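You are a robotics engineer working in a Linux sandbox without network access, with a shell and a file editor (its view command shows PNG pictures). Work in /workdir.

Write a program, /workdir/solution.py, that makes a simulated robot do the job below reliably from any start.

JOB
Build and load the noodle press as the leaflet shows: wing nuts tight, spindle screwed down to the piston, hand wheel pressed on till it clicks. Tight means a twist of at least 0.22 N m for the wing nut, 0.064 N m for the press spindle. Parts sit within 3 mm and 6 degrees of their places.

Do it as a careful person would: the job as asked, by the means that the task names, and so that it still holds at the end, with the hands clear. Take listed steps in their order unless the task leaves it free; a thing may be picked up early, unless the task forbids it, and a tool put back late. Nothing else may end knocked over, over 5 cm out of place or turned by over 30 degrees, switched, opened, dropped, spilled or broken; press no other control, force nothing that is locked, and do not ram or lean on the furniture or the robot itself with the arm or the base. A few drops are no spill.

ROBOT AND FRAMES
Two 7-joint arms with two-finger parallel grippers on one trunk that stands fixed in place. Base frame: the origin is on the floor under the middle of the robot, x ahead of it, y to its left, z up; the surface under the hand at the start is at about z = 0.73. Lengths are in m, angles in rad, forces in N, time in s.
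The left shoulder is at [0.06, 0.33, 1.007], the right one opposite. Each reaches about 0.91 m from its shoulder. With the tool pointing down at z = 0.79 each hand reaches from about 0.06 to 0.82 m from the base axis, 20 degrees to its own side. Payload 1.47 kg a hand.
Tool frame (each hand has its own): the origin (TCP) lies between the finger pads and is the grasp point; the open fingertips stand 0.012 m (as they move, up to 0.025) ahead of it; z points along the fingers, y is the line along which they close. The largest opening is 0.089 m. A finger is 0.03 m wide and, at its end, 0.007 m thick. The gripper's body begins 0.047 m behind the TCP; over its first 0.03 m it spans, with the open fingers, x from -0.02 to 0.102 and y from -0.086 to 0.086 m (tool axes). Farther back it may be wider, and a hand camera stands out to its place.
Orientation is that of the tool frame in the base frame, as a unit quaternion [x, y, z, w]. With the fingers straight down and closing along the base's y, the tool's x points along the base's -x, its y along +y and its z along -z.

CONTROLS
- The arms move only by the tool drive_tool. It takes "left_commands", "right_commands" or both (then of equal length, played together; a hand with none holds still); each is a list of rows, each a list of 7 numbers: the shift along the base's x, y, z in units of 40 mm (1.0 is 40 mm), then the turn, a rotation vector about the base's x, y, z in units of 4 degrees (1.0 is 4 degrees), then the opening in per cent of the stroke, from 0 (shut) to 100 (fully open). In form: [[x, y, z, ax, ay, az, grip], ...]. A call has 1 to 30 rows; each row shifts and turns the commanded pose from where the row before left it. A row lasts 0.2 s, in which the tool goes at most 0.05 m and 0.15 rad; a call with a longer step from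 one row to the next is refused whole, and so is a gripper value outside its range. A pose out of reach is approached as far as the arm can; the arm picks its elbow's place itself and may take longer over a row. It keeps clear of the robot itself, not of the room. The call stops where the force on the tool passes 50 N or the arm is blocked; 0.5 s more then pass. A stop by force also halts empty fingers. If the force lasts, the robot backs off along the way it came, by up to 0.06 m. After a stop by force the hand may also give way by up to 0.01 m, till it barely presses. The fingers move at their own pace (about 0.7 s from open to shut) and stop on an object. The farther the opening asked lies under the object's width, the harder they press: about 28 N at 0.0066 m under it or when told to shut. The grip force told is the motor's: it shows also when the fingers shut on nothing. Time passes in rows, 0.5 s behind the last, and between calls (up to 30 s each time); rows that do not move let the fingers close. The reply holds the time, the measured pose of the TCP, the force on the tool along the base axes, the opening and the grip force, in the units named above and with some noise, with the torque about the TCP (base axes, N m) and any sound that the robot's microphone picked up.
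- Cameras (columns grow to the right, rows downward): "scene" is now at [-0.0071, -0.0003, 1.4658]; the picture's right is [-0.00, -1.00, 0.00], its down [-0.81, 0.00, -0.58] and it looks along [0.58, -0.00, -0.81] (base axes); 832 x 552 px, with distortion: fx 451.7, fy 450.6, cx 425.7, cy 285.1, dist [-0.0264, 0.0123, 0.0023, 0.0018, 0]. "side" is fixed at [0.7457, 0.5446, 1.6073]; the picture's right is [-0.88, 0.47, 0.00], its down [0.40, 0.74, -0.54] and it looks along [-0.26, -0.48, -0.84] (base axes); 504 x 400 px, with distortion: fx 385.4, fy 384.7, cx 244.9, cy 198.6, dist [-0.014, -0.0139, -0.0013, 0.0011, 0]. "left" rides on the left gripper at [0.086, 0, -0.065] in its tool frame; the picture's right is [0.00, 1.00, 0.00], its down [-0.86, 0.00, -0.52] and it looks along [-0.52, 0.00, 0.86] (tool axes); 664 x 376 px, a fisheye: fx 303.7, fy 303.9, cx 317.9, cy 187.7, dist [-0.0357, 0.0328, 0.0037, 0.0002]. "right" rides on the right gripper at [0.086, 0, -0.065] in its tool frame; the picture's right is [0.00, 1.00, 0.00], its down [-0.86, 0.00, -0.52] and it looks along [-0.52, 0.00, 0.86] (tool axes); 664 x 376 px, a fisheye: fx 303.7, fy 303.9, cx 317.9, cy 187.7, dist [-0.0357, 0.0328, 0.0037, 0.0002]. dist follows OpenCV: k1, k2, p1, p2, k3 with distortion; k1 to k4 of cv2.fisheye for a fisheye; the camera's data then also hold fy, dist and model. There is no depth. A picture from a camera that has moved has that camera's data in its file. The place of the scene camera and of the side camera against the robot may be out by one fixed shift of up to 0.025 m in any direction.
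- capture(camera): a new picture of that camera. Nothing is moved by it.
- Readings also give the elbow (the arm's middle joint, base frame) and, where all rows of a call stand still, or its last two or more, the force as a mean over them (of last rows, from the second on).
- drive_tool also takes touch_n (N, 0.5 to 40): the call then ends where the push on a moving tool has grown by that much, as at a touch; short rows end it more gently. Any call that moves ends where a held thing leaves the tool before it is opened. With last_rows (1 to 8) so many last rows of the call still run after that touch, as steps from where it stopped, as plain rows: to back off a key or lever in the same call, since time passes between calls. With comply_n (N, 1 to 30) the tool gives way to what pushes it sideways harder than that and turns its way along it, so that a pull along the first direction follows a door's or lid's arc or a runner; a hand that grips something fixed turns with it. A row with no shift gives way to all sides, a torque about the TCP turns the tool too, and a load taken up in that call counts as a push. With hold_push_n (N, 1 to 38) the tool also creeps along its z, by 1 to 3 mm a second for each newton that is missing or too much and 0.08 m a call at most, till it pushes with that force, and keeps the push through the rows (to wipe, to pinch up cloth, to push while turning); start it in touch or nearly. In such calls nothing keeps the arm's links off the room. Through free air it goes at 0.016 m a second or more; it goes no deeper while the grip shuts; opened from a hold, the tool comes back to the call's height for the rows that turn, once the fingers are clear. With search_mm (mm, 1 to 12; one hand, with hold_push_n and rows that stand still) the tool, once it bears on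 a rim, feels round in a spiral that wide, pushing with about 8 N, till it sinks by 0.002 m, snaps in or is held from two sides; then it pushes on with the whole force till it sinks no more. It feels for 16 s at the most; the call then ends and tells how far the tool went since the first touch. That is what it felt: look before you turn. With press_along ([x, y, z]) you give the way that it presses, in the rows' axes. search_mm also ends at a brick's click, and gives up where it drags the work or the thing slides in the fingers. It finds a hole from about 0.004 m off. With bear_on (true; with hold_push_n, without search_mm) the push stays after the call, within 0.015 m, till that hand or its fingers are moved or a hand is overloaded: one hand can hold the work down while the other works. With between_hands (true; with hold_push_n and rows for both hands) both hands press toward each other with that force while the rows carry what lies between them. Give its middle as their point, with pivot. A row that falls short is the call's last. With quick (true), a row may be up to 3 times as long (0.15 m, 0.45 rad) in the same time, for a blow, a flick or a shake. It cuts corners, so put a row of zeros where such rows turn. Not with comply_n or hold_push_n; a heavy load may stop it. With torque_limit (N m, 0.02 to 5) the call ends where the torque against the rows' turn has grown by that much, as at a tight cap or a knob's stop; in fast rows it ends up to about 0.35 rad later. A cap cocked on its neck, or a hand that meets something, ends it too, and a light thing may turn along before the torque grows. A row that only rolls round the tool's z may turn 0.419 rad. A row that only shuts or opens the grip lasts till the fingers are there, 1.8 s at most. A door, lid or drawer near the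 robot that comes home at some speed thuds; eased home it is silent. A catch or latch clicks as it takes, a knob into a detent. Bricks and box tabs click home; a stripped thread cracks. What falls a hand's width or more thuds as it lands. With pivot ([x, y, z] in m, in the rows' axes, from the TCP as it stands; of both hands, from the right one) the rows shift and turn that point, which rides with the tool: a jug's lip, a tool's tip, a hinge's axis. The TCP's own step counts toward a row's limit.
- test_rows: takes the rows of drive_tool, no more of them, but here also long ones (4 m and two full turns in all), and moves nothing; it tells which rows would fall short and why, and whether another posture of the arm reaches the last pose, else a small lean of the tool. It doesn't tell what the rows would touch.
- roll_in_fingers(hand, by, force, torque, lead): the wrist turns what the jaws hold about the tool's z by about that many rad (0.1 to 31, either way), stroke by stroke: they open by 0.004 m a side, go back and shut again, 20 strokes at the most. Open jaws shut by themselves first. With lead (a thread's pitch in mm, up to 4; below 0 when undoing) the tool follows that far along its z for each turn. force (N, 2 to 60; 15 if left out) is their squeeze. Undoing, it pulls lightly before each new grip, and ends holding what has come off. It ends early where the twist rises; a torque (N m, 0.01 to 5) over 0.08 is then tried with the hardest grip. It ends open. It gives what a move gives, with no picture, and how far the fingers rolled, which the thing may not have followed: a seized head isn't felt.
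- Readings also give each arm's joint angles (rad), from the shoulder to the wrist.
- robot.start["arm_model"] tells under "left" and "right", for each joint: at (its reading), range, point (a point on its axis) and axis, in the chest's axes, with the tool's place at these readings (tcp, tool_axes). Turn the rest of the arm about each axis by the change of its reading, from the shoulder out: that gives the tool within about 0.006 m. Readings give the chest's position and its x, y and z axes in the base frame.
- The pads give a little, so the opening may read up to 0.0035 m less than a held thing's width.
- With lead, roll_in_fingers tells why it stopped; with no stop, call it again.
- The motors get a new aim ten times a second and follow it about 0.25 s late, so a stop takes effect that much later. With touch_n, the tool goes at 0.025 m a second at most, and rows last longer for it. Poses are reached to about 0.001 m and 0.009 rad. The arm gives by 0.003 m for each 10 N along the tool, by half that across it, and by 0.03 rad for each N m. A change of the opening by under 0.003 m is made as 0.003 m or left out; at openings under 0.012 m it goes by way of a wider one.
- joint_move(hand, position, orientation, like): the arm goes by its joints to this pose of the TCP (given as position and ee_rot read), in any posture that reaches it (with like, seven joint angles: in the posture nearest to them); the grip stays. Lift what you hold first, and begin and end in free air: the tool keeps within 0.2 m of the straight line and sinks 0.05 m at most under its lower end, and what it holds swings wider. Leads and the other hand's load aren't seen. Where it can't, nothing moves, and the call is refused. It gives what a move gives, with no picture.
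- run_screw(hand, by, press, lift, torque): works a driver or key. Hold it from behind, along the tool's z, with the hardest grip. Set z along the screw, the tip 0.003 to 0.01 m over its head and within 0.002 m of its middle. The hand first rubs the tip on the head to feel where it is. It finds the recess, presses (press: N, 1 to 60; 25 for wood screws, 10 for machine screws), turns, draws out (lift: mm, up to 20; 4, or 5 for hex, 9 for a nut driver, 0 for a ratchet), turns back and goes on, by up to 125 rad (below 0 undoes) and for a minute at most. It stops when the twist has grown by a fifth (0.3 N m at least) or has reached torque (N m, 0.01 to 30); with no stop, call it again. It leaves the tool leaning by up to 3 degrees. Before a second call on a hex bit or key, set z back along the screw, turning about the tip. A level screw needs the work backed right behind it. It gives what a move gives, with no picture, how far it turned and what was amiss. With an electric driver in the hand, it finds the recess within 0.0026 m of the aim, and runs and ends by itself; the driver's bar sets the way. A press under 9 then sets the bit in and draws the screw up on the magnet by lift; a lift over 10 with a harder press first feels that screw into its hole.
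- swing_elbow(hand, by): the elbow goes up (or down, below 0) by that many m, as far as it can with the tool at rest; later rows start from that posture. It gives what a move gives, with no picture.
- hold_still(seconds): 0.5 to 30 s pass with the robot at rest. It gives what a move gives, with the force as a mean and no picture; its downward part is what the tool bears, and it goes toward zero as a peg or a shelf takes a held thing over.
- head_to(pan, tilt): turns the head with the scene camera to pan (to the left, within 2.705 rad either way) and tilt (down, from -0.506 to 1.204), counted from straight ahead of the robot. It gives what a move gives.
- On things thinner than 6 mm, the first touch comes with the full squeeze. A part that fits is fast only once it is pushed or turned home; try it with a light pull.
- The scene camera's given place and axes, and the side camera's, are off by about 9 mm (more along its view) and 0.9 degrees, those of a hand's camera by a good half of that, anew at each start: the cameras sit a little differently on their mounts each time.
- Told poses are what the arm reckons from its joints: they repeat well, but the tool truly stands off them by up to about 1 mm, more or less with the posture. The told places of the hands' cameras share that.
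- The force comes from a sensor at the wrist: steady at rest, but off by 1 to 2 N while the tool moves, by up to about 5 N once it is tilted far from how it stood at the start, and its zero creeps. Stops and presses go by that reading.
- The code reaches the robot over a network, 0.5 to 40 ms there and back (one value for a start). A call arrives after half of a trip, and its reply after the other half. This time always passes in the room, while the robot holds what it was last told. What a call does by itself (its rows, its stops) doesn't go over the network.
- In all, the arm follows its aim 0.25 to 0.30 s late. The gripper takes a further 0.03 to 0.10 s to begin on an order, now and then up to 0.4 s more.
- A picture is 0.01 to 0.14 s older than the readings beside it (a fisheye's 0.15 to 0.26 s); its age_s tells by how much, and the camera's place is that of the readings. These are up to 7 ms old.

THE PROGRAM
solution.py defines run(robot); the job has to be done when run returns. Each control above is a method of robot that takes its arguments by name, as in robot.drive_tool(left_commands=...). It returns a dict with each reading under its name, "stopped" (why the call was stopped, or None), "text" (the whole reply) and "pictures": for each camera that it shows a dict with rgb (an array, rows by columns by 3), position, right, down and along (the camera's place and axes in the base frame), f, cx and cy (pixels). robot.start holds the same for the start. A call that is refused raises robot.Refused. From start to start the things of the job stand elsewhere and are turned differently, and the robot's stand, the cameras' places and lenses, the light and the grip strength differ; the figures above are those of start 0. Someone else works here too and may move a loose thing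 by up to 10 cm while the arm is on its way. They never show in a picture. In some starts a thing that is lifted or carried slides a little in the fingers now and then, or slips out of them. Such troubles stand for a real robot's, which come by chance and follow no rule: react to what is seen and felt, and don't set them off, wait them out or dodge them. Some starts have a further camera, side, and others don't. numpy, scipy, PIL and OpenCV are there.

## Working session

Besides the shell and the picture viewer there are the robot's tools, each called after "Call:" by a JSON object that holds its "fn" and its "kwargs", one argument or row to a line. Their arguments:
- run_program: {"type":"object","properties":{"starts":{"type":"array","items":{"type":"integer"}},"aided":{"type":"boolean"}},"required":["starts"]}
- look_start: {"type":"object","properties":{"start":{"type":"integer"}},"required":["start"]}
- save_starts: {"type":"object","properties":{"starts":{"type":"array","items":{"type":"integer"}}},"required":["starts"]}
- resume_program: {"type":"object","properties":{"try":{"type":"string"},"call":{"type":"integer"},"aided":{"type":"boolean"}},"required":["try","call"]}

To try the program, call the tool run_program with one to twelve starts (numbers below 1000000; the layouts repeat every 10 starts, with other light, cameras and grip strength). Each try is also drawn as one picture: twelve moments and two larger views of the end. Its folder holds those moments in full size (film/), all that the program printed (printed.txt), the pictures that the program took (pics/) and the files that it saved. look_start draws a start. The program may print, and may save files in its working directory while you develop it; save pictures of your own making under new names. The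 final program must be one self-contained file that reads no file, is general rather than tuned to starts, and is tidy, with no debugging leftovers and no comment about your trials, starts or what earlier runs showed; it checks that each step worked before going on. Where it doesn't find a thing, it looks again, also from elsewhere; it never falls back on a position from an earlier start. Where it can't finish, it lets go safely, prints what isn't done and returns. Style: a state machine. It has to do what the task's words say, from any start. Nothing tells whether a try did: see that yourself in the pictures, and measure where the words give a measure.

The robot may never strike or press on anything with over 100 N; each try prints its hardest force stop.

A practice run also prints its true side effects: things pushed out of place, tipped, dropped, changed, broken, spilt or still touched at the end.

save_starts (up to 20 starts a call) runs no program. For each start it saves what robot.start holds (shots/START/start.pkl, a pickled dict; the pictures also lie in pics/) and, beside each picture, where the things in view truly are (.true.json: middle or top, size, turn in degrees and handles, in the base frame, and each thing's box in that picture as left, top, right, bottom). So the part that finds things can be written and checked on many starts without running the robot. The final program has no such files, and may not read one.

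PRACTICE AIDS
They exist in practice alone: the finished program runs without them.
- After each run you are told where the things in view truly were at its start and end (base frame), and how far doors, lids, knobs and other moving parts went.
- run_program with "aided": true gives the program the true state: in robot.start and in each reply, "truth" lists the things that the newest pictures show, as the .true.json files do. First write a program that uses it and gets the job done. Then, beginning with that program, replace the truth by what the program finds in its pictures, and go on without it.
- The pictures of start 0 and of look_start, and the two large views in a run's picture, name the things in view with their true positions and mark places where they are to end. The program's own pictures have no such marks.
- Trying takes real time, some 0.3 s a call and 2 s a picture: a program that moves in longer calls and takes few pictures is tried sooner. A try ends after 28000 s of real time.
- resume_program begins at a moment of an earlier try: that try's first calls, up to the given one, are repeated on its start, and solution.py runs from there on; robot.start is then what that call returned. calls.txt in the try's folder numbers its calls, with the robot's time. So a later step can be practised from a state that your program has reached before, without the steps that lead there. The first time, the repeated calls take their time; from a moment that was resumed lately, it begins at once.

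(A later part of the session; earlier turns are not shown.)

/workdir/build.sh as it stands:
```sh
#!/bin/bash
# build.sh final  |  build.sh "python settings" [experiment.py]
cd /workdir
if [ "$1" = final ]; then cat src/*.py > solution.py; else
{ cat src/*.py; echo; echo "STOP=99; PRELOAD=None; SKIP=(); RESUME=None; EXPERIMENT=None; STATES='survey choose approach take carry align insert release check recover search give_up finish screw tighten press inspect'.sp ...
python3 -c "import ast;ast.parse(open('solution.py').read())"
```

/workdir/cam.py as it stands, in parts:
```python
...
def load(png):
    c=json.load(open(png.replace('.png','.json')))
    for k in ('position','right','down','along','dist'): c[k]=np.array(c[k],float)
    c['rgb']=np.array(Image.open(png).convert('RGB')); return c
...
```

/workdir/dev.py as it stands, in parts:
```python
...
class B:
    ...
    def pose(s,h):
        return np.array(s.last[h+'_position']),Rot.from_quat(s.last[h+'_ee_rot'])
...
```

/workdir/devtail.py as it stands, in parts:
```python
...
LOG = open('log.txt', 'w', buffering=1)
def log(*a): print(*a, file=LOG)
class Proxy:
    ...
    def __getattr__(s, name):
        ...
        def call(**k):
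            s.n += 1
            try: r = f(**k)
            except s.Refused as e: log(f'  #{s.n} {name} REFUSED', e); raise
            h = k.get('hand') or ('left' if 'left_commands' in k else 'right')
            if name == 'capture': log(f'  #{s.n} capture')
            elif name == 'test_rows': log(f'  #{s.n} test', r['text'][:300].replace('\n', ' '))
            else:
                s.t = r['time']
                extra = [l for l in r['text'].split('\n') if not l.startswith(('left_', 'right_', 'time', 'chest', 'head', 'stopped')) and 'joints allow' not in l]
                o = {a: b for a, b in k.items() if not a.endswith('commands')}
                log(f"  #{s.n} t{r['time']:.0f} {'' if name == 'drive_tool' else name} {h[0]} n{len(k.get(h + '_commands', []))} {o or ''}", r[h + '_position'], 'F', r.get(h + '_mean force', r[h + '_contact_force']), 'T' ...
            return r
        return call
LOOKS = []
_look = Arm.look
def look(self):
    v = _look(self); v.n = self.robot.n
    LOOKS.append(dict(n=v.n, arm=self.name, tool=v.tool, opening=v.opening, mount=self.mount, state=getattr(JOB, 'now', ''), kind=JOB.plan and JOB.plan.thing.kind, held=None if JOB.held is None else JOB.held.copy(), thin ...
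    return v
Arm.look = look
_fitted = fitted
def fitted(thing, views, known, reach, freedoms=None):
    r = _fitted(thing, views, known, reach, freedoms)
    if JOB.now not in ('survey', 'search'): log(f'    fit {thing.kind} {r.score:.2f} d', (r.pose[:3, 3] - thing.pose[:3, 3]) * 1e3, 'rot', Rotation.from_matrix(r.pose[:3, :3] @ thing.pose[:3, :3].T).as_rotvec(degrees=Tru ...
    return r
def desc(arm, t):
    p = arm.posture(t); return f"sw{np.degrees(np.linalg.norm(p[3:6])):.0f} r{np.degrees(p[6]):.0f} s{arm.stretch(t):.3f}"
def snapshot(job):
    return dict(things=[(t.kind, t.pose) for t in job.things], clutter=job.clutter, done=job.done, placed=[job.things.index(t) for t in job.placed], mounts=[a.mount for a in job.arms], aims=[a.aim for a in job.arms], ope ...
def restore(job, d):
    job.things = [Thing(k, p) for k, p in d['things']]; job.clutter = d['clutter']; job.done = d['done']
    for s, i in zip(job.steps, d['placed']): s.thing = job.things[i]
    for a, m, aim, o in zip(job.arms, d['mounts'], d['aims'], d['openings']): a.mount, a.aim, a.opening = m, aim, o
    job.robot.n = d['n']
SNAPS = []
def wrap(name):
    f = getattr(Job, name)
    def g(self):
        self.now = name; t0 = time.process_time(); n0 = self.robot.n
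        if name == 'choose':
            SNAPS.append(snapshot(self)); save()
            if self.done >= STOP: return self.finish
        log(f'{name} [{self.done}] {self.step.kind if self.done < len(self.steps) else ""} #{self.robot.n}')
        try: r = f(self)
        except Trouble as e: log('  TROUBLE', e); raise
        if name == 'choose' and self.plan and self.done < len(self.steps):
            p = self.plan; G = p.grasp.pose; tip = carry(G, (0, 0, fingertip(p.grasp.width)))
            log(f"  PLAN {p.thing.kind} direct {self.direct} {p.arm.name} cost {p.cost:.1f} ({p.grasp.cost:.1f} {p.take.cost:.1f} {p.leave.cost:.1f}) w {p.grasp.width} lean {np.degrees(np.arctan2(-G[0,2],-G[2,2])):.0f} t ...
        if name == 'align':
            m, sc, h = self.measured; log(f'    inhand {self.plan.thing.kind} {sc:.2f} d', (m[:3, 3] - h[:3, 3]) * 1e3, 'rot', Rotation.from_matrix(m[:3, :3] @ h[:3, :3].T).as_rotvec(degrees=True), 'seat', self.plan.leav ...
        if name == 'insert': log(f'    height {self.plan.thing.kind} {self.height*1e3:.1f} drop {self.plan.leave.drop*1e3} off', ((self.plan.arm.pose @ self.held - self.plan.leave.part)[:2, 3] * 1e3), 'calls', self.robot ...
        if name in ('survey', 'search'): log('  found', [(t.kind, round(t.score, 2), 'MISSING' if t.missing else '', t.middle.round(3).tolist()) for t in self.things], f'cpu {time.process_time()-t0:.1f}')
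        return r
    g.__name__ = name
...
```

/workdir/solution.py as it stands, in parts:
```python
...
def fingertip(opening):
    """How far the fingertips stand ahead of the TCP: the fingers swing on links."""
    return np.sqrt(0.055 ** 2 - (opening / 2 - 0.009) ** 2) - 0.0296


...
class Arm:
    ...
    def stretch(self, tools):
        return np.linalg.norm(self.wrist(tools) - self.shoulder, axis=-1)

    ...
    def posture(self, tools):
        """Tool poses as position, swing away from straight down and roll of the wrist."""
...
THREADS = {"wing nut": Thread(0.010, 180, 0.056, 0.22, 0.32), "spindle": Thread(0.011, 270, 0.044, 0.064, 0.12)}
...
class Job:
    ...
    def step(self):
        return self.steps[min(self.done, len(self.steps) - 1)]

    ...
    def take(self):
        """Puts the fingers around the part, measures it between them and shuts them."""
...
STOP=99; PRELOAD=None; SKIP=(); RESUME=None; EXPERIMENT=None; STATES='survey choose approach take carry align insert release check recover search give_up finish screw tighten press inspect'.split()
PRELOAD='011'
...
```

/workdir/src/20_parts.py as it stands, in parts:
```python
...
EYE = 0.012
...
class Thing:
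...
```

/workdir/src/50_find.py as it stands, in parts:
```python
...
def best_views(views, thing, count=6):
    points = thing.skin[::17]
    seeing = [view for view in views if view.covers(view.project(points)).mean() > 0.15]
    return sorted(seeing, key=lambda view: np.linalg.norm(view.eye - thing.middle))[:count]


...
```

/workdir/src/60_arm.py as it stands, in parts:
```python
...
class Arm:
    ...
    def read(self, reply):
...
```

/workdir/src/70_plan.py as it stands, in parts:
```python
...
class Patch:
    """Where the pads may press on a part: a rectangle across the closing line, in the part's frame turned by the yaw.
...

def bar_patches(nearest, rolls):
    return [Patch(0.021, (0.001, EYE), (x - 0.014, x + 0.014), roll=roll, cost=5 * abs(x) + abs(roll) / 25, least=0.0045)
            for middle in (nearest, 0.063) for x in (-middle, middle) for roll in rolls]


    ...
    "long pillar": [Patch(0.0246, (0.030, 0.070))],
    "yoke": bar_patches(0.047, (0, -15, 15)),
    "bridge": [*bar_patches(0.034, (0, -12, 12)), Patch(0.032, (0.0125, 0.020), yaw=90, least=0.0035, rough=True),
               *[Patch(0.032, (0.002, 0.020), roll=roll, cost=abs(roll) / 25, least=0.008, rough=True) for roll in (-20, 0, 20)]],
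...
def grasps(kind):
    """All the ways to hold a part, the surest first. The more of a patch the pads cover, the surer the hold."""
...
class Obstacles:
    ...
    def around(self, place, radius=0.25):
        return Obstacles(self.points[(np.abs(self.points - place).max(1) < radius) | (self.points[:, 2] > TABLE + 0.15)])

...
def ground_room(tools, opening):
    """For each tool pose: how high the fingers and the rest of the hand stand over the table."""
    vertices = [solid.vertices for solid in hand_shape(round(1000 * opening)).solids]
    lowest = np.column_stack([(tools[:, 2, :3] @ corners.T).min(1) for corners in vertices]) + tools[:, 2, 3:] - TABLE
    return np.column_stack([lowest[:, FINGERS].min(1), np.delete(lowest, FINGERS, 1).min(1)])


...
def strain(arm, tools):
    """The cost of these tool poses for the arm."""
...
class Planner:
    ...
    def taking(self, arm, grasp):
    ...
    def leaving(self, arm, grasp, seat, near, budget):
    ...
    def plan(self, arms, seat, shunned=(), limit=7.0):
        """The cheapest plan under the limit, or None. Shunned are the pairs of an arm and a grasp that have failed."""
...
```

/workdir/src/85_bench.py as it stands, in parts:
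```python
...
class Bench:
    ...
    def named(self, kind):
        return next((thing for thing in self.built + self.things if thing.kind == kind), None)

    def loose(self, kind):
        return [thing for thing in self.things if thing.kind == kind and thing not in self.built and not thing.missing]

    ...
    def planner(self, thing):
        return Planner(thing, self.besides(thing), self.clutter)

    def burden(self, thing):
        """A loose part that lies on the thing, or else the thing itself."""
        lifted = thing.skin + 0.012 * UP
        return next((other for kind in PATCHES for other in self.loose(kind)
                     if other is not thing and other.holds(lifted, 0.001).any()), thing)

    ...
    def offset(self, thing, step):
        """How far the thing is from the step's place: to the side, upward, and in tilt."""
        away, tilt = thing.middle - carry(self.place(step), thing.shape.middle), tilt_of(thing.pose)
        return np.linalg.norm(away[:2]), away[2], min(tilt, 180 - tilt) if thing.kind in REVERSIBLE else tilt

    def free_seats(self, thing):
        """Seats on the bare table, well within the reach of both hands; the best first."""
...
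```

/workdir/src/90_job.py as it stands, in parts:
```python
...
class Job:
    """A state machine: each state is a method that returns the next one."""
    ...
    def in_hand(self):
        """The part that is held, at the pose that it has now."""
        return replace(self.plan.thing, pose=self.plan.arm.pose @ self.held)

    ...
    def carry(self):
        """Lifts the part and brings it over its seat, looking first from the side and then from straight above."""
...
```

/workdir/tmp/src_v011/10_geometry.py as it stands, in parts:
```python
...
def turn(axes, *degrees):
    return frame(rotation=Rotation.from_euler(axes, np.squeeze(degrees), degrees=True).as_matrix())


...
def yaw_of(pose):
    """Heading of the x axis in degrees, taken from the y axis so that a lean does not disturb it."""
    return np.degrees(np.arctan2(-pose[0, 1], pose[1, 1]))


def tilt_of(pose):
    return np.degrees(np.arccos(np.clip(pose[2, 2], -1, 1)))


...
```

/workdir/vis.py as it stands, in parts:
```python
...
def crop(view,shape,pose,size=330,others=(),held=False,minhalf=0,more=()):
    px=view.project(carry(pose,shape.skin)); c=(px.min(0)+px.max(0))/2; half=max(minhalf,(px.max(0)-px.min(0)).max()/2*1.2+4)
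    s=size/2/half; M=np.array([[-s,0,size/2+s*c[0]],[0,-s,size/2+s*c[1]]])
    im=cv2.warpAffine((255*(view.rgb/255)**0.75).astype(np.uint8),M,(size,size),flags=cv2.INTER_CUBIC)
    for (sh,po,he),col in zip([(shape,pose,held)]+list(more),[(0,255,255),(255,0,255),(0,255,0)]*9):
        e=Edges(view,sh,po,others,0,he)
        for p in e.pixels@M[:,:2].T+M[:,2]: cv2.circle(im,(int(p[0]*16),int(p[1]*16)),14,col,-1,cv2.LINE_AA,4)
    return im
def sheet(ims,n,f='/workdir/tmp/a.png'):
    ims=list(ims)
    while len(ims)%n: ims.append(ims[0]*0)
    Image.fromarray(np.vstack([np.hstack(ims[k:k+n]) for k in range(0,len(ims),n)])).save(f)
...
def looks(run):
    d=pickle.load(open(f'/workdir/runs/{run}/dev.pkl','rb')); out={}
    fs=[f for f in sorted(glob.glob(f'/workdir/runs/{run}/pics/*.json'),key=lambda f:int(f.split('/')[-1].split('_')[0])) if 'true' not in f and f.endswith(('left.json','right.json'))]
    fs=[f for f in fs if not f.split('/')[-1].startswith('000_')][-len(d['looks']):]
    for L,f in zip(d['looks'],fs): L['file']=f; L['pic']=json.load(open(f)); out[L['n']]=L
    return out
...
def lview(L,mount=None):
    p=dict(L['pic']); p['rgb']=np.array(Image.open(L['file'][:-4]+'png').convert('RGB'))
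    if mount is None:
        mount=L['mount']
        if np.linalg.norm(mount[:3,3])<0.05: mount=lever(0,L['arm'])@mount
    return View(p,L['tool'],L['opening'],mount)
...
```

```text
0 long pillar  F l 1.1 (0.1 0.2 0.9) w25 lean -0/-0 tip [ 0.  0. 36.] drop 0 | sw0 r-3 s0.277 | sw0 r-1 s0.356 11s
0 long pillar  F l 1.0 (0.1 0.1 0.9) w25 lean -0/-0 tip [ 0.  0. 36.] drop 0 | sw0 r-2 s0.302 | sw0 r1 s0.503 10s
0 bridge NONE no grasp reaches the part [0.768, -0.019, 0.74] 0 1s
0 wing nut     F r 1.2 (1.2 0.0 0.0) w18 lean -0/-0 tip [0. 0. 2.] drop 0 | sw0 r-45 s0.391 | sw0 r-5 s0.436 0s
0 wing nut     S r 4.9 (1.7 3.1 0.0) w18 lean -15/-0 tip [7. 0. 5.] drop 0 | sw15 r1 s0.638 | sw15 r58 s0.353 0s
0 wing nut     F r 1.2 (1.2 0.0 0.0) w18 lean -0/-0 tip [0. 0. 2.] drop 0 | sw0 r51 s0.389 | sw0 r-7 s0.567 0s
0 spindle      P r 1.8 (0.5 0.3 0.9) w28 lean -68/-0 tip [ 7. -0. 53.] drop 0 | sw13 r-15 s0.546 | sw67 r73 s0.348 0s
0 spindle      F l 0.7 (0.7 0.0 0.0) w28 lean -0/-0 tip [ 0.  0. 52.] drop 0 | sw0 r6 s0.457 | sw0 r6 s0.457 0s
0 wheel        F l 1.0 (0.8 0.2 0.0) w58 lean -0/-0 tip [0. 0. 2.] drop 0 | sw0 r-0 s0.488 | sw0 r6 s0.460 0s
1 bowl         F l 0.8 (0.7 0.0 0.1) w6 lean -0/-12 tip [ 0. 40. 16.] drop 0 | sw12 r4 s0.415 | sw12 r130 s0.476 0s
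1 copper die   F r 1.2 (0.9 0.0 0.3) w52 lean -7/-0 tip [ 0.  0. 13.] drop 0 | sw7 r-3 s0.415 | sw7 r-73 s0.534 0s
1 black die    F r 1.2 (0.9 0.1 0.2) w52 lean -7/-0 tip [ 0.  0. 13.] drop 0 | sw7 r-91 s0.319 | sw7 r6 s0.416 0s
1 sieve        F r 1.0 (0.4 0.1 0.4) w59 lean -0/-0 tip [ 0.  0. 23.] drop 0 | sw0 r-1 s0.454 | sw0 r-1 s0.532 1s
1 short pillar F l 1.8 (0.1 0.2 1.5) w25 lean -30/-0 tip [ 0.  0. 15.] drop 18 | sw30 r81 s0.350 | sw30 r52 s0.416 15s
1 short pillar F r 2.0 (0.1 0.4 1.5) w25 lean -30/-0 tip [ 0.  0. 15.] drop 18 | sw30 r20 s0.459 | sw30 r-47 s0.394 17s
1 yoke NONE no grasp reaches the part [0.692, -0.046, 0.736] 0 2s
1 brass die    F r 1.0 (0.9 0.0 0.1) w52 lean -0/-0 tip [ 0.  0. 13.] drop 3 | sw0 r7 s0.385 | sw0 r-1 s0.536 0s
1 seal         F r 1.8 (1.0 0.4 0.5) w11 lean -0/-0 tip [ 0. 14.  2.] drop 14 | sw0 r-81 s0.596 | sw0 r13 s0.532 0s
1 barrel       F l 0.1 (0.1 0.0 0.0) w40 lean -0/-0 tip [ 0.  0. 15.] drop 0 | sw0 r-11 s0.570 | sw0 r4 s0.559 0s
1 dough        F l 1.5 (0.2 0.0 1.3) w32 lean -0/-0 tip [ 0.  0. 25.] drop 40 | sw0 r-4 s0.596 | sw0 r4 s0.559 6s
1 piston       F l 0.8 (0.3 0.0 0.5) w33 lean -0/-0 tip [0. 0. 6.] drop 10 | sw0 r-0 s0.414 | sw0 r4 s0.565 1s
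1 long pillar  F l 1.1 (0.1 0.0 1.0) w25 lean -0/-0 tip [ 0.  0. 30.] drop 6 | sw0 r0 s0.590 | sw0 r-4 s0.515 8s
1 long pillar  F l 1.1 (0.0 0.0 1.0) w25 lean -15/-0 tip [ 0.  0. 36.] drop 0 | sw15 r-1 s0.579 | sw15 r-38 s0.561 5s
1 bridge NONE no grasp reaches the part [0.769, -0.02, 0.74] 0 0s
1 wing nut     F r 1.4 (1.2 0.0 0.2) w18 lean -0/-0 tip [0. 0. 2.] drop 0 | sw0 r-72 s0.354 | sw0 r7 s0.607 0s
1 wing nut     F r 1.3 (1.2 0.1 0.0) w18 lean -0/-0 tip [0. 0. 2.] drop 0 | sw0 r84 s0.295 | sw0 r-7 s0.516 0s
1 spindle      P r 3.2 (0.7 1.4 1.2) w28 lean 75/-0 tip [-6. -0. 49.] drop 0 | sw22 r-87 s0.609 | sw75 r80 s0.522 1s
1 spindle      F r 0.7 (0.7 0.0 0.0) w28 lean -0/-0 tip [ 0.  0. 52.] drop 0 | sw0 r-1 s0.567 | sw0 r-1 s0.567 0s
1 wheel        F r 0.9 (0.8 0.1 0.0) w58 lean -0/-0 tip [0. 0. 2.] drop 0 | sw0 r-73 s0.459 | sw0 r-1 s0.569 0s
5 bowl         F r 1.0 (0.7 0.3 0.1) w6 lean -0/12 tip [  0. -40.  16.] drop 0 | sw12 r-41 s0.535 | sw12 r-26 s0.317 1s
5 copper die   F r 1.3 (0.9 0.0 0.4) w52 lean -7/-0 tip [ 0.  0. 13.] drop 0 | sw7 r-66 s0.356 | sw7 r101 s0.276 0s
5 black die    F r 1.1 (0.9 0.0 0.2) w52 lean -7/-0 tip [ 0.  0. 13.] drop 0 | sw7 r-0 s0.472 | sw7 r20 s0.387 0s
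5 sieve        F l 0.9 (0.4 0.0 0.5) w59 lean -0/-0 tip [ 0.  0. 23.] drop 0 | sw0 r-0 s0.395 | sw0 r-2 s0.500 1s
5 short pillar F l 1.6 (0.1 0.2 1.2) w25 lean -30/-0 tip [ 0.  0. 27.] drop 3 | sw30 r5 s0.400 | sw30 r-70 s0.371 10s
5 short pillar F l 1.6 (0.1 0.2 1.3) w25 lean -30/-0 tip [ 0.  0. 27.] drop 3 | sw30 r-13 s0.351 | sw30 r-29 s0.458 12s
5 yoke         F l 1.6 (1.3 0.1 0.2) w21 lean -0/-0 tip [47.  0.  3.] drop 0 | sw0 r113 s0.605 | sw0 r40 s0.538 1s
5 brass die    F r 1.0 (0.9 0.0 0.1) w52 lean -0/-0 tip [ 0.  0. 13.] drop 3 | sw0 r4 s0.404 | sw0 r-7 s0.374 0s
5 seal         S r 2.0 (0.9 0.5 0.6) w40 lean -0/22 tip [ 0.  0. -6.] drop 14 | sw22 r-44 s0.606 | sw22 r-6 s0.369 0s
5 seal         F r 1.9 (1.0 0.4 0.5) w11 lean -0/-0 tip [ 0. 14.  2.] drop 14 | sw0 r-6 s0.463 | sw0 r6 s0.373 0s
5 barrel       F l 0.2 (0.1 0.0 0.1) w40 lean -0/-0 tip [ 0.  0. 15.] drop 0 | sw0 r4 s0.613 | sw0 r-2 s0.507 0s
5 dough        F l 1.8 (0.2 0.0 1.6) w32 lean -7/-0 tip [ 0.  0. 25.] drop 40 | sw7 r-32 s0.606 | sw7 r-3 s0.470 5s
5 piston       F l 0.9 (0.3 0.0 0.6) w33 lean -0/-0 tip [0. 0. 6.] drop 10 | sw0 r3 s0.433 | sw0 r-2 s0.512 1s
5 long pillar  F l 1.2 (0.1 0.0 1.1) w25 lean -0/-0 tip [ 0.  0. 30.] drop 6 | sw0 r7 s0.515 | sw0 r5 s0.445 7s
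5 long pillar  F l 1.0 (0.1 0.0 1.0) w25 lean -7/-0 tip [ 0.  0. 36.] drop 0 | sw7 r-7 s0.452 | sw7 r-24 s0.548 6s
5 bridge       S l 3.5 (1.9 1.5 0.1) w32 lean -0/15 tip [ 0.  7. 16.] drop 0 | sw15 r24 s0.639 | sw15 r-86 s0.328 1s
5 bridge       F l 1.4 (1.2 0.0 0.1) w21 lean -0/-0 tip [34.  0.  3.] drop 0 | sw0 r11 s0.370 | sw0 r40 s0.544 0s
5 wing nut     F r 1.2 (1.2 0.1 0.0) w18 lean -0/-0 tip [0. 0. 2.] drop 0 | sw0 r27 s0.529 | sw0 r-1 s0.339 0s
5 wing nut     F r 1.2 (1.2 0.0 0.0) w18 lean -0/-0 tip [0. 0. 2.] drop 0 | sw0 r75 s0.577 | sw0 r-1 s0.476 0s
5 spindle      P r 1.6 (0.5 0.3 0.7) w28 lean 60/-0 tip [-7. -0. 54.] drop 0 | sw22 r-53 s0.240 | sw60 r-68 s0.408 0s
5 spindle      F r 0.7 (0.7 0.0 0.0) w28 lean -0/-0 tip [ 0.  0. 52.] drop 0 | sw0 r-7 s0.417 | sw0 r-7 s0.417 0s
5 wheel        F r 0.8 (0.8 0.0 0.0) w58 lean -0/-0 tip [0. 0. 2.] drop 0 | sw0 r-3 s0.500 | sw0 r-7 s0.420 0s
real	1m44.583s
user	1m35.739s
sys	0m8.019s
```

```bash
cd /workdir && python3 - <<'EOF'
def sub(f,a,b,n=1):
    s=open(f).read(); assert a in s,(f,a); open(f,'w').write(s.replace(a,b,n))
f='src/70_plan.py'
sub(f,'''def bar_patches(nearest, rolls):
    return [Patch(0.021, (0.001, EYE), (x - 0.014, x + 0.014), roll=roll, cost=5 * abs(x) + abs(roll) / 25, least=0.0045)
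            for middle in (nearest, 0.063) for x in (-middle, middle) for roll in rolls]
''','''def bar_patches(nearest):
    return [Patch(0.021, (0.001, EYE), (x - 0.014, x + 0.014), roll=roll, cost=5 * abs(x), least=least, rough=bool(roll))
            for middle in (nearest, 0.063) for x in (-middle, middle) for roll, least in ((0, 0.005), (-11, 0.003), (11, 0.003))]
''')
sub(f,'bar_patches(0.047, (0, -15, 15))','bar_patches(0.047)')
sub(f,'bar_patches(0.034, (0, -12, 12))','bar_patches(0.034)')
EOF
cat > tmp/d.py <<'EOF'
exec(open('t9.py').read().split('only=')[0])
for i in (1,3):
    d=pickle.load(open(f'tmp/pre_{i}.pkl','rb')); J=Job(R); B=J.bench; B.things=[Thing(k,p) for k,p in d['things']]; B.clutter=d['clutter']
    y=B.named('yoke'); s=B.named('spindle'); print(B.burden(y).kind, (carry(np.linalg.inv(y.pose),[s.pose[:3,3],carry(s.pose,(0,0,.058))])*1e3).round(), tilt_of(s.pose))
    P=B.planner(s)
    print(sorted((round(P.taking(a,g).cost,1),round(g.cost,1),g.width,round(np.degrees(np.arctan2(-g.pose[0,2],-g.pose[2,2])))) for a in J.arms for g in grasps('spindle'))[:8])
    for seat in B.free_seats(s): print(seat.poses[0][:3,3], len(seat.poses), P.plan(J.arms,seat) is not None)
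EOF
export OMP_NUM_THREADS=1 OPENBLAS_NUM_THREADS=1; python3 t9.py 0 1 2 3 4 5 6 7 8 9 bridge > tmp/a.txt 2>&1 & PYTHONPATH=. python3 tmp/d.py; wait; cat tmp/a.txt
```

```text
0 bridge       S r 3.9 (2.2 1.5 0.2) w21 lean -0/-11 tip [-63.   0.   5.] drop 0 | sw11 r69 s0.627 | sw11 r-9 s0.461 1s
0 bridge       F r 1.5 (1.2 0.2 0.0) w21 lean -0/-0 tip [-34.   0.   3.] drop 0 | sw0 r-3 s0.485 | sw0 r-45 s0.468 0s
1 bridge       S r 4.2 (2.2 1.9 0.1) w21 lean -0/11 tip [63.  0.  5.] drop 0 | sw11 r-110 s0.627 | sw11 r7 s0.442 0s
1 bridge       F r 1.3 (1.2 0.0 0.0) w21 lean -0/-0 tip [34.  0.  3.] drop 0 | sw0 r2 s0.409 | sw0 r57 s0.568 0s
2 bridge       S l 2.6 (1.9 0.6 0.1) w32 lean -0/15 tip [ 0.  7. 16.] drop 0 | sw15 r22 s0.627 | sw15 r-86 s0.310 0s
2 bridge       F l 1.4 (1.2 0.0 0.1) w21 lean -0/-0 tip [34.  0.  3.] drop 0 | sw0 r13 s0.353 | sw0 r127 s0.567 0s
3 bridge       S l 3.1 (2.2 0.9 0.1) w21 lean -0/11 tip [-63.   0.   5.] drop 0 | sw11 r-70 s0.623 | sw11 r-81 s0.453 0s
3 bridge       F l 1.3 (1.2 0.1 0.0) w21 lean -0/-0 tip [-34.   0.   3.] drop 0 | sw0 r-79 s0.507 | sw0 r42 s0.384 0s
4 bridge       S r 3.8 (2.2 1.5 0.1) w21 lean -0/-11 tip [-63.   0.   5.] drop 0 | sw11 r69 s0.627 | sw11 r27 s0.435 0s
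4 bridge       F r 1.3 (1.2 0.1 0.0) w21 lean -0/-0 tip [-34.   0.   3.] drop 0 | sw0 r30 s0.485 | sw0 r-33 s0.384 0s
5 bridge       S l 3.2 (2.2 1.0 0.0) w21 lean -0/-11 tip [63.  0.  5.] drop 0 | sw11 r109 s0.626 | sw11 r4 s0.392 0s
5 bridge       F l 1.4 (1.2 0.0 0.1) w21 lean -0/-0 tip [34.  0.  3.] drop 0 | sw0 r11 s0.370 | sw0 r40 s0.544 0s
6 bridge       S r 3.7 (2.2 1.5 0.0) w21 lean -0/-11 tip [-63.   0.   5.] drop 0 | sw11 r70 s0.627 | sw11 r21 s0.371 0s
6 bridge       F r 1.3 (1.2 0.0 0.0) w21 lean -0/-0 tip [-34.   0.   3.] drop 0 | sw0 r25 s0.418 | sw0 r63 s0.543 0s
7 bridge       S l 3.2 (2.2 1.0 0.0) w21 lean -0/-11 tip [63.  0.  5.] drop 0 | sw11 r109 s0.617 | sw11 r5 s0.401 0s
7 bridge       F l 1.2 (1.2 0.0 0.0) w21 lean -0/-0 tip [34.  0.  3.] drop 0 | sw0 r12 s0.381 | sw0 r-53 s0.540 0s
8 bridge       S r 2.2 (1.9 0.1 0.2) w32 lean -0/15 tip [ 0.  7. 16.] drop 0 | sw15 r-18 s0.604 | sw15 r-5 s0.456 0s
8 bridge       F l 1.4 (1.2 0.0 0.1) w21 lean -0/-0 tip [-34.   0.   3.] drop 0 | sw0 r-18 s0.331 | sw0 r-49 s0.569 0s
9 bridge       S r 3.6 (2.2 1.3 0.1) w21 lean -0/11 tip [63.  0.  5.] drop 0 | sw11 r-108 s0.623 | sw11 r7 s0.442 0s
9 bridge       F r 1.3 (1.2 0.0 0.0) w21 lean -0/-0 tip [34.  0.  3.] drop 0 | sw0 r2 s0.409 | sw0 r57 s0.567 0sTraceback (most recent call last):
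  File "/workdir/tmp/d.py", line 1, in <module>
    exec(open('t9.py').read().split('only=')[0])
    ~~~~^^^^^^^^^^^^^^^^^^^^^^^^^^^^^^^^^^^^^^^^
  File "<string>", line 1, in <module>
  File "/workdir/vis.py", line 3, in <module>
    exec(''.join(open(f).read() for f in sorted(glob.glob('/workdir/src/*.py'))))
    ~~~~^^^^^^^^^^^^^^^^^^^^^^^^^^^^^^^^^^^^^^^^^^^^^^^^^^^^^^^^^^^^^^^^^^^^^^^^^
  File "<string>", line 8, in <module>
ModuleNotFoundError: No module named 'cv2'
```

```bash
cd /workdir && export OMP_NUM_THREADS=1 OPENBLAS_NUM_THREADS=1; cp tmp/d.py d.py; python3 d.py
```

```text
spindle [[-54. -31.  20.]
 [ -3.  -5.  13.]] 97.07631828226751
[(inf, np.float64(0.5), 0.028, -112), (inf, np.float64(0.5), 0.028, -112), (inf, np.float64(0.5), 0.028, -112), (inf, np.float64(0.5), 0.028, -112), (inf, np.float64(0.5), 0.028, -112), (inf, np.float64(0.5), 0.028, -112), (inf, np.float64(0.5), 0.028, -112), (inf, np.float64(0.5), 0.028, -112)]
[0.3 0.  0.7] 24 False
[ 0.3 -0.3  0.7] 24 False
[ 0.3 -0.1  0.7] 24 False
[0.4 0.1 0.7] 24 False
[ 0.3 -0.2  0.7] 24 False
[0.4 0.  0.7] 13 False
spindle [[ 2. 65. 26.]
 [-2.  8. 14.]] 101.4319652421794
[(np.float64(0.0), np.float64(1.3), 0.012, -112), (np.float64(0.0), np.float64(1.3), 0.012, -112), (np.float64(0.1), np.float64(1.3), 0.012, -105), (np.float64(0.2), np.float64(1.1), 0.012, -112), (np.float64(0.2), np.float64(1.1), 0.012, -112), (np.float64(0.2), np.float64(1.3), 0.012, -105), (np.float64(0.2), np.float64(1.3), 0.012, 112), (np.float64(0.2), np.float64(1.3), 0.012, 112)]
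[ 0.4 -0.1  0.7] 24 False
[ 0.3 -0.1  0.7] 24 False
[ 0.4 -0.2  0.7] 24 False
[ 0.4 -0.1  0.7] 10 False
[0.3 0.2 0.7] 24 False
[0.5 0.  0.7] 5 False
```

```bash
cd /workdir && export OMP_NUM_THREADS=1 OPENBLAS_NUM_THREADS=1; cat >> vis.py <<'EOF'
def pre(k):
    d=pickle.load(open(f'/workdir/tmp/pre_{k}.pkl','rb'))
    Ls=[L for L in looks(f'011_start{k}').values() if L['state']=='survey'][:20]
    return [Thing(a,b) for a,b in d['things']],[lview(L,d['mounts'][L['arm']=='right']) for L in Ls]
EOF
cat > d.py <<'EOF'
exec(open('t9.py').read().split('only=')[0])
ims=[]
for i in (1,3):
    K,V=pre(i); s=[t for t in K if t.kind=='spindle'][0]; y=[t for t in K if t.kind=='yoke'][0]
    ims+=[crop(v,s.shape,s.pose,330,[(y.shape,y.pose)]) for v in best_views(V,s,4)]
sheet(ims,4)
d=pickle.load(open(f'tmp/pre_3.pkl','rb')); J=Job(R); B=J.bench; B.things=[Thing(k,p) for k,p in d['things']]; B.clutter=d['clutter']
s=B.named('spindle'); P=B.planner(s); seat=next(B.free_seats(s)); near=P.others.around(seat.poses[0,:3,3])
print(seat.poses[0].round(3).tolist())
for g in grasps('spindle'):
    for a in J.arms[:1]:
        tools=seat.poses@g.pose; st=strain(a,tools)
        if np.isfinite(st).any() and np.isfinite(P.taking(a,g).cost): print(g.width,round(np.degrees(np.arctan2(-g.pose[0,2],-g.pose[2,2]))),st.min().round(1),ground_room(tools[:1],g.width)*1e3,P.leaving(a,g,seat,near,7).cost)
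EOF
python3 d.py | head -20
```

```text
[[0.174, 0.0, 0.985, 0.37], [0.0, 1.0, 0.0, -0.14], [-0.985, 0.0, 0.174, 0.735], [0.0, 0.0, 0.0, 1.0]]
0.012 -112 0.3 [[-5.3 30.1]] 7
0.012 -112 0.3 [[-6.3 29.1]] 7
0.012 -105 0.2 [[-5.1 32.9]] 7
0.012 -98 0.2 [[-3.7 36.4]] 7
0.012 -82 0.1 [[-0.2 41.8]] 7
0.012 -90 0.1 [[-2.  39.4]] 7
```

View /workdir/tmp/a.png

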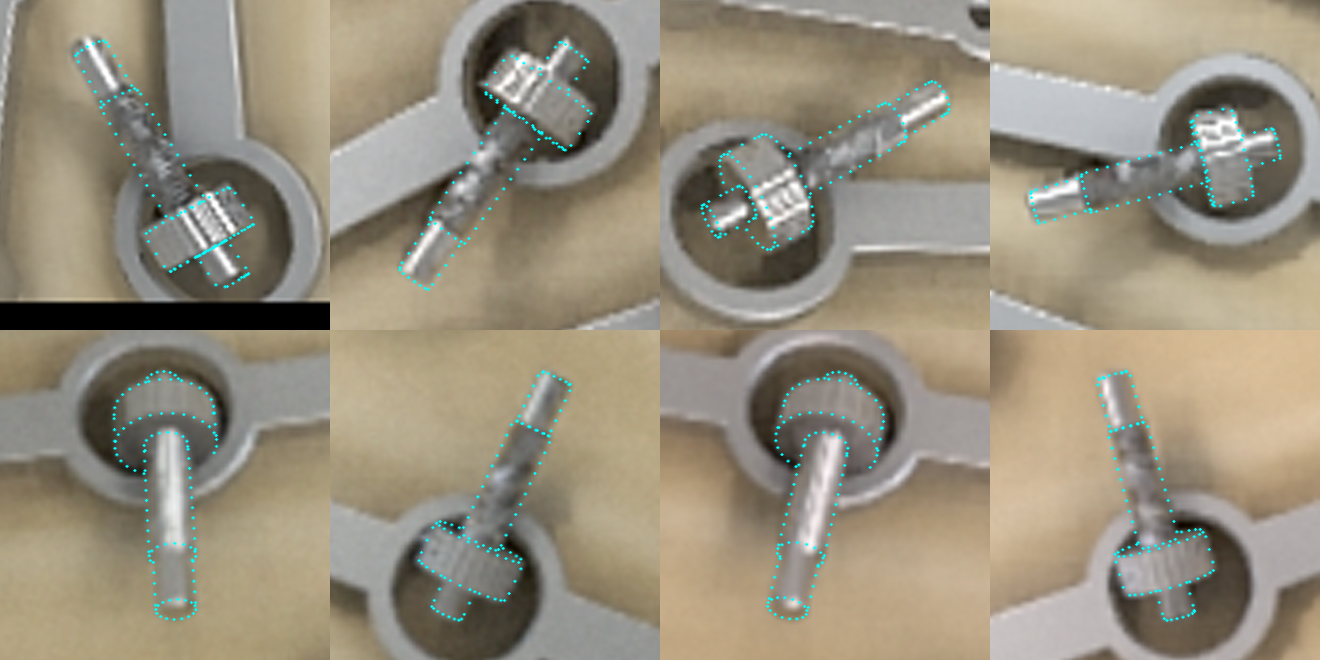

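```bash
cd /workdir && export OMP_NUM_THREADS=1 OPENBLAS_NUM_THREADS=1; cat > ed.py <<'EOF'
def sub(f,a,b,n=1):
    import glob
    f=glob.glob(f'/workdir/src/{f}*')[0] if f.isdigit() else f
    s=open(f).read(); assert a in s,(f,a); open(f,'w').write(s.replace(a,b,n))
EOF
python3 - <<'EOF'
from ed import sub
sub('70','deeper = 0.008 * (abs(lean) > 55)','deeper = min(0.008, 0.4 * patch.width) * (abs(lean) > 55)')
sub('70','Patch(0.012, (0.020, 0.048), cost=1.0, rough=True)','Patch(0.012, (0.010, 0.048), cost=1.0, rough=True)')
sub('85','0.014 * (thing.kind == "seal")','0.014')
EOF
python3 t9.py 0 1 2 3 4 yoke spindle nut wheel seal > tmp/a.txt 2>&1 & python3 t9.py 5 6 7 8 9 yoke spindle nut wheel seal > tmp/b.txt 2>&1; wait; cat tmp/a.txt tmp/b.txt | grep -v "F . [01]\.. (" | cut -c1-130
```

```text
0 seal         F r 2.2 (1.0 0.6 0.5) w11 lean -0/-0 tip [ 0. 14.  2.] drop 14 | sw0 r84 s0.574 | sw0 r77 s0.461 0s
0 wing nut     S r 4.9 (1.7 3.1 0.0) w18 lean -15/-0 tip [7. 0. 5.] drop 0 | sw15 r1 s0.638 | sw15 r58 s0.353 0s
0 spindle      P r 1.8 (0.5 0.3 0.9) w28 lean -68/-0 tip [ 7. -0. 53.] drop 0 | sw13 r-15 s0.546 | sw67 r73 s0.348 0s
1 spindle      S r 2.3 (1.2 1.0 0.2) w12 lean -98/-0 tip [ 5. -0. 17.] drop 3 | sw0 r104 s0.630 | sw17 r29 s0.362 2s
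1 spindle      P l 1.4 (0.7 0.4 0.3) w28 lean -38/-0 tip [ 0.  0. 52.] drop 0 | sw42 r84 s0.313 | sw37 r-35 s0.432 0s
2 wing nut NONE no grasp reaches the part [0.845, -0.287, 0.741] 0 0s
2 spindle      P r 2.2 (0.9 1.0 0.3) w28 lean -38/-0 tip [-6.  0. 48.] drop 0 | sw46 r-73 s0.478 | sw37 r6 s0.359 1s
3 spindle      S r 1.3 (1.1 0.0 0.2) w12 lean -105/-0 tip [ 5. -0. 29.] drop 3 | sw4 r-33 s0.593 | sw25 r90 s0.357 0s
3 seal         F r 2.2 (1.0 0.6 0.6) w11 lean -0/-0 tip [ 0. 14.  2.] drop 14 | sw0 r83 s0.577 | sw0 r6 s0.519 0s
3 spindle      P l 1.5 (0.5 0.1 0.9) w28 lean 68/-0 tip [-7. -0. 61.] drop 0 | sw12 r-31 s0.431 | sw67 r-66 s0.430 0s
4 wing nut     F r 2.1 (1.2 1.0 0.0) w18 lean -0/-0 tip [0. 0. 2.] drop 0 | sw0 r8 s0.452 | sw0 r4 s0.497 0s
4 spindle      P r 2.2 (1.1 0.7 0.4) w28 lean 45/-0 tip [ 5.  0. 47.] drop 0 | sw38 r75 s0.584 | sw45 r79 s0.396 0s
5 seal         S r 2.0 (0.9 0.5 0.6) w40 lean -0/22 tip [ 0.  0. -6.] drop 14 | sw22 r-44 s0.606 | sw22 r-6 s0.369 0s
5 spindle      P r 1.6 (0.5 0.3 0.7) w28 lean 60/-0 tip [-7. -0. 54.] drop 0 | sw22 r-53 s0.240 | sw60 r-68 s0.408 0s
6 seal         F r 2.1 (1.0 0.6 0.5) w11 lean -0/-0 tip [ 0. 14.  2.] drop 14 | sw0 r71 s0.589 | sw0 r14 s0.540 0s
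6 spindle      S r 2.8 (1.4 1.0 0.5) w12 lean -112/-0 tip [ 4. -0. 18.] drop 6 | sw17 r-49 s0.621 | sw32 r-112 s0.325 1s
6 spindle      P r 1.4 (0.5 0.2 0.7) w28 lean -60/-0 tip [ 7. -0. 60.] drop 0 | sw20 r-70 s0.317 | sw60 r-23 s0.354 0s
7 seal         F r 2.1 (1.0 0.6 0.5) w11 lean -0/-0 tip [ 0. 14.  2.] drop 14 | sw0 r74 s0.591 | sw0 r72 s0.545 0s
7 wing nut     S r 2.5 (1.2 1.1 0.2) w41 lean 8/29 tip [0. 0. 9.] drop 0 | sw30 r-55 s0.608 | sw30 r-108 s0.341 0s
7 spindle      S r 1.1 (0.5 0.4 0.1) w28 lean -98/-0 tip [ 8. -0. 63.] drop 0 | sw17 r1 s0.587 | sw17 r99 s0.325 0s
7 spindle      P r 1.4 (0.7 0.4 0.3) w28 lean -38/-0 tip [ 0.  0. 52.] drop 0 | sw42 r64 s0.369 | sw37 r37 s0.437 0s
8 wing nut     S r 2.1 (1.7 0.1 0.3) w18 lean -15/-0 tip [7. 0. 5.] drop 0 | sw15 r-6 s0.613 | sw15 r-98 s0.226 0s
8 spindle      P r 1.4 (0.5 0.1 0.7) w28 lean 60/-0 tip [-7. -0. 58.] drop 0 | sw21 r-103 s0.428 | sw60 r71 s0.478 0s
8 wheel        S r 2.2 (1.6 0.2 0.4) w58 lean -30/-0 tip [6. 0. 9.] drop 0 | sw30 r22 s0.602 | sw30 r-110 s0.243 0s
9 seal         F r 2.1 (1.0 0.6 0.5) w11 lean -0/-0 tip [ 0. 14.  2.] drop 14 | sw0 r88 s0.589 | sw0 r13 s0.532 0s
9 spindle      P r 1.6 (0.5 0.4 0.7) w28 lean -60/-0 tip [ 7. -0. 56.] drop 0 | sw20 r-62 s0.502 | sw60 r45 s0.365 0s
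```

```bash
cd /workdir && export OMP_NUM_THREADS=1 OPENBLAS_NUM_THREADS=1; python3 - <<'EOF'
from ed import sub
sub('70','[0, -0.007, 0.007]','[0, -0.007, 0.007, -0.011, 0.011]')
sub('70','Patch(0.018, (0.0015, 0.010))','Patch(0.018, (0.0015, 0.010), least=0.003)')
EOF
cat > d.py <<'EOF'
exec(open('t9.py').read().split('only=')[0])
d=pickle.load(open(f'tmp/pre_2.pkl','rb')); J=Job(R); B=J.bench; B.things=[Thing(k,p) for k,p in d['things']]; B.clutter=d['clutter']
s=max(B.loose('wing nut'),key=lambda t:t.middle[0]); print(yaw_of(s.pose),[ (t.kind,t.middle.round(3).tolist(),round(yaw_of(t.pose))) for t in B.things if t.kind in('leaflet','stand')])
a=J.arms[1]; p0=s.pose.copy()
for yaw in range(0,180,10):
    s.pose=p0@turn('z',yaw); P=B.planner(s)
    r=sorted((P.taking(a,g).cost+g.cost,g.width,round(np.degrees(np.arccos(-g.pose[2,2])))) for g in grasps('wing nut'))[0]; print(yaw,round(r[0],1),r[1:],end=' | ')
EOF
python3 d.py
```

```text
17.74425926441844 [('leaflet', [0.875, -0.018, 0.873], 0), ('stand', [0.72, -0.285, 0.75], -90)]
0 2.8 (0.018, 30) | 10 2.5 (0.018, 30) | 20 3.5 (0.018, 30) | 30 4.9 (0.018, 30) | 40 inf (0.018, 0) | 50 inf (0.018, 0) | 60 3.1 (0.041, 30) | 70 2.8 (0.041, 45) | 80 2.0 (0.041, 38) | 90 1.5 (0.041, 30) | 100 1.7 (0.041, 30) | 110 2.0 (0.041, 38) | 120 1.5 (0.041, 30) | 130 2.2 (0.041, 53) | 140 2.9 (0.041, 53) | 150 4.8 (0.041, 53) | 160 inf (0.018, 0) | 170 inf (0.018, 0) | 
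```

```bash
cd /workdir && python3 - <<'EOF'
s=open('devtail.py').read()
a=s.index('LOOKS = []')
s=s[:a]+'''LOOKS = []
TN = {'noodle press base':'base','noodle bowl':'bowl','bamboo sieve':'sieve','ring yoke':'yoke','press bridge':'bridge','red seal':'seal','brass barrel':'barrel','rice dough':'dough','wooden piston':'piston'}
_look = Arm.look
def look(self):
    v = _look(self); v.n = self.robot.n; T = self.robot.truth
    LOOKS.append(dict(n=v.n, arm=self.name, tool=v.tool, opening=v.opening, mount=self.mount, state=getattr(JOB, 'now', ''), kind=JOB.plan and JOB.plan.thing.kind, held=None if JOB.held is None else JOB.held.copy(), things=[(t.kind, t.pose.copy()) for t in JOB.bench.things], truth=T))
    if T and JOB.plan and JOB.now not in ('search', 'survey', 'approach'):
        th = JOB.plan.thing if JOB.held is None else JOB.in_hand
        ds = [(np.array(t['centre']) - th.middle) * 1e3 for t in (T['things'] if isinstance(T, dict) else T) if TN.get(t['name'], t['name']) == th.kind and 'centre' in t]
        if ds: log('    truth-belief', min(ds, key=np.linalg.norm).round(1))
    return v
Arm.look = look
_fitted = fitted
def fitted(thing, views, known, reach, freedoms=None, least_colour=0.0):
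    r = _fitted(thing, views, known, reach, freedoms, least_colour)
    if JOB.now not in ('survey', 'search') or (JOB.plan and thing is JOB.plan.thing): log(f'    fit {thing.kind} {r.score:.2f} d', (r.pose[:3, 3] - thing.pose[:3, 3]) * 1e3, 'rot', Rotation.from_matrix(r.pose[:3, :3] @ thing.pose[:3, :3].T).as_rotvec(degrees=True), 'at', r.pose[:3, 3].round(4).tolist())
    return r
_sight_hold = Job.sight_hold
def sight_hold(self, view, held, reach):
    r = _sight_hold(self, view, held, reach)
    log(f'    inhand {r.kind} {reach} {r.score:.2f} d', (r.pose[:3, 3] - held[:3, 3]) * 1e3, 'rot', Rotation.from_matrix(r.pose[:3, :3] @ held[:3, :3].T).as_rotvec(degrees=True))
    return r
Job.sight_hold = sight_hold
def desc(arm, t):
    p = arm.posture(t); return f"sw{np.degrees(np.linalg.norm(p[3:6])):.0f} r{np.degrees(p[6]):.0f} s{arm.stretch(t):.3f}"
def snapshot(job):
    B = job.bench
    return dict(things=[(t.kind, t.pose) for t in B.things], clutter=B.clutter, placed=[B.things.index(t) for t in B.built], fastened=job.fastened, mounts=[a.mount for a in job.arms], aims=[a.aim for a in job.arms], openings=[a.opening for a in job.arms], n=job.robot.n)
def restore(job, d):
    B = job.bench; B.things = [Thing(k, p) for k, p in d['things']]; B.clutter = d['clutter']; B.built = [B.things[i] for i in d.get('placed', [])]
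    job.fastened = d.get('fastened', False); job.robot.n = d.get('n', 0)
    for a, m in zip(job.arms, d['mounts']): a.mount = m
    for a, aim, o in zip(job.arms, d.get('aims', []), d.get('openings', [])): a.aim, a.opening = aim, o
SNAPS = []
def wrap(name):
    f = getattr(Job, name)
    def g(self):
        self.now = name; t0 = time.process_time(); n0 = self.robot.n; done = len(self.bench.built)
        if name == 'choose':
            SNAPS.append(snapshot(self)); save()
            if done >= STOP or self.robot.t - self.robot.start['time'] > TMAX: return self.finish
        log(f'{name} [{done}] {self.step.kind} #{self.robot.n}')
        try: r = f(self)
        except Trouble as e: log('  TROUBLE', e); raise
        if name == 'choose' and self.plan:
            p = self.plan; G = p.grasp.pose; tip = carry(G, (0, 0, fingertip(p.grasp.width))); z = G[:3, 2]
            log(f"  PLAN {p.thing.kind} {'F' if p.seat.final else 'P' if p.seat.on_press else 'S'} {p.arm.name} cost {p.cost:.1f} ({p.grasp.cost:.1f} {p.take.cost:.1f} {p.leave.cost:.1f}) w {p.grasp.width} lean {np.degrees(np.arctan2(-z[0],-z[2])):.0f}/{np.degrees(np.arcsin(z[1])):.0f} tip {(tip*1e3).round()} drop {p.leave.drop} | {desc(p.arm,p.take.part@G)} | {desc(p.arm,p.leave.part@G)} cpu {time.process_time()-t0:.1f}")
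        if name in ('insert', 'screw', 'tighten', 'press'):
            d = (self.in_hand.pose - self.plan.leave.part)[:3, 3] * 1e3
            log(f'    height {self.plan.thing.kind}{"" if name == "insert" else " " + name} {d[2]:.1f} drop {self.plan.leave.drop*1e3} off', d[:2], 'calls', self.robot.n - n0, 'offset', np.array(self.bench.offset(self.in_hand, self.step)) * (1e3, 1e3, 1))
        if name in ('survey', 'search'): log('  found', [(t.kind, 'MISSING' if t.missing else '', t.middle.round(3).tolist(), round(tilt_of(t.pose))) for t in self.bench.things if name == 'survey' or t.missing or t is self.plan.thing], f'cpu {time.process_time()-t0:.1f}')
        return r
    g.__name__ = name
    setattr(Job, name, g)
for _n in STATES:
    if hasattr(Job, _n): wrap(_n)
def save(): pickle.dump(dict(snaps=SNAPS, looks=LOOKS), open('dev.pkl', 'wb'))
def which(robot):
    import glob
    P = {int(f.split('/')[-2]): pickle.load(open(f, 'rb'))['pictures']['scene']['position'] for f in glob.glob('/workdir/shots/*/start.pkl')}
    return min(P, key=lambda k: np.abs(np.subtract(P[k], robot.start['pictures']['scene']['position'])).sum())
def print(*a): log('PRINT', *a)
def run(robot):
    import builtins
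    log(os.getcwd())
    global JOB
    JOB = job = Job(Proxy(robot)); job.now = ''
    try:
        state = None
        if PRELOAD:
            job.k = which(robot); restore(job, pickle.load(open(f'/workdir/tmp/pre_{job.k}.pkl', 'rb'))); state = job.choose
        job.steps = [s for s in job.steps if s.kind not in SKIP]
        if RESUME:
            ds = [d for f in RESUME for d in pickle.load(open(f'/workdir/runs/{f}/dev.pkl', 'rb'))['snaps']]
            d = min(ds, key=lambda d: sum(np.abs(a.pose - aim).sum() for a, aim in zip(job.arms, d['aims'])))
            restore(job, d); state = job.choose
        EXPERIMENT(job, state) if EXPERIMENT else job.run(state)
    except Exception:
        traceback.print_exc(file=LOG); builtins.print(traceback.format_exc()[-600:])
    save(); builtins.print('done', len(job.bench.built), 't', job.robot.t, 'cpu', round(time.process_time()), 'MB', __import__('resource').getrusage(0).ru_maxrss // 1024)
'''
s=s.replace("s.t = 0\n","s.t = r.start['time']; s.truth = None\n")
s=s.replace("if name == 'capture': log(f'  #{s.n} capture')","if name == 'capture': log(f'  #{s.n} capture'); s.truth = r.get('truth')")
open('devtail.py','w').write(s)
s=open('build.sh').read()
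s=s.replace("STOP=99;","STOP=99; TMAX=9999;").replace("screw tighten press inspect","screw tighten press loosen divert")
open('build.sh','w').write(s)
EOF
cat > ex4.py <<'EOF'
def EXPERIMENT(job, state):
    if job.k in (8, 9): THREADS['spindle'] = replace(THREADS['spindle'], tight=0.42)
    if job.k in (7,): THREADS['wing nut'] = replace(THREADS['wing nut'], tight=0.85)
    job.run(state)
EOF
./build.sh "PRELOAD=True; TMAX=1900" ex4.py && python3 -m pyflakes solution.py 2>/dev/null | head; cat shots/0/pics/000_left.true.json | head -c 700
```

```text
{"time_s": 0.0, "things": [{"name": "noodle press base", "centre": [0.456, 0.031, 0.818], "size": [0.25, 0.13, 0.176], "yaw": 1.0, "tilt": 0, "foot_top_z": [0.73, 0.906], "box": [130, 16, 269, 256]}, {"name": "noodle bowl", "centre": [0.58, 0.177, 0.744], "size": [0.09, 0.088, 0.029], "yaw": -83.0, "tilt": 0, "foot_top_z": [0.73, 0.759], "box": [284, 166, 348, 224]}, {"name": "bamboo sieve", "centre": [0.555, 0.314, 0.749], "size": [0.059, 0.059, 0.038], "yaw": -61.0, "tilt": 0, "foot_top_z": [0.73, 0.768], "box": [388, 157, 432, 205]}, {"name": "short pillar", "centre": [0.665, 0.088, 0.755], "size": [0.025, 0.024, 0.05], "yaw": -99.0, "tilt": 0, "foot_top_z": [0.73, 0.78], "box": [250, 225
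```

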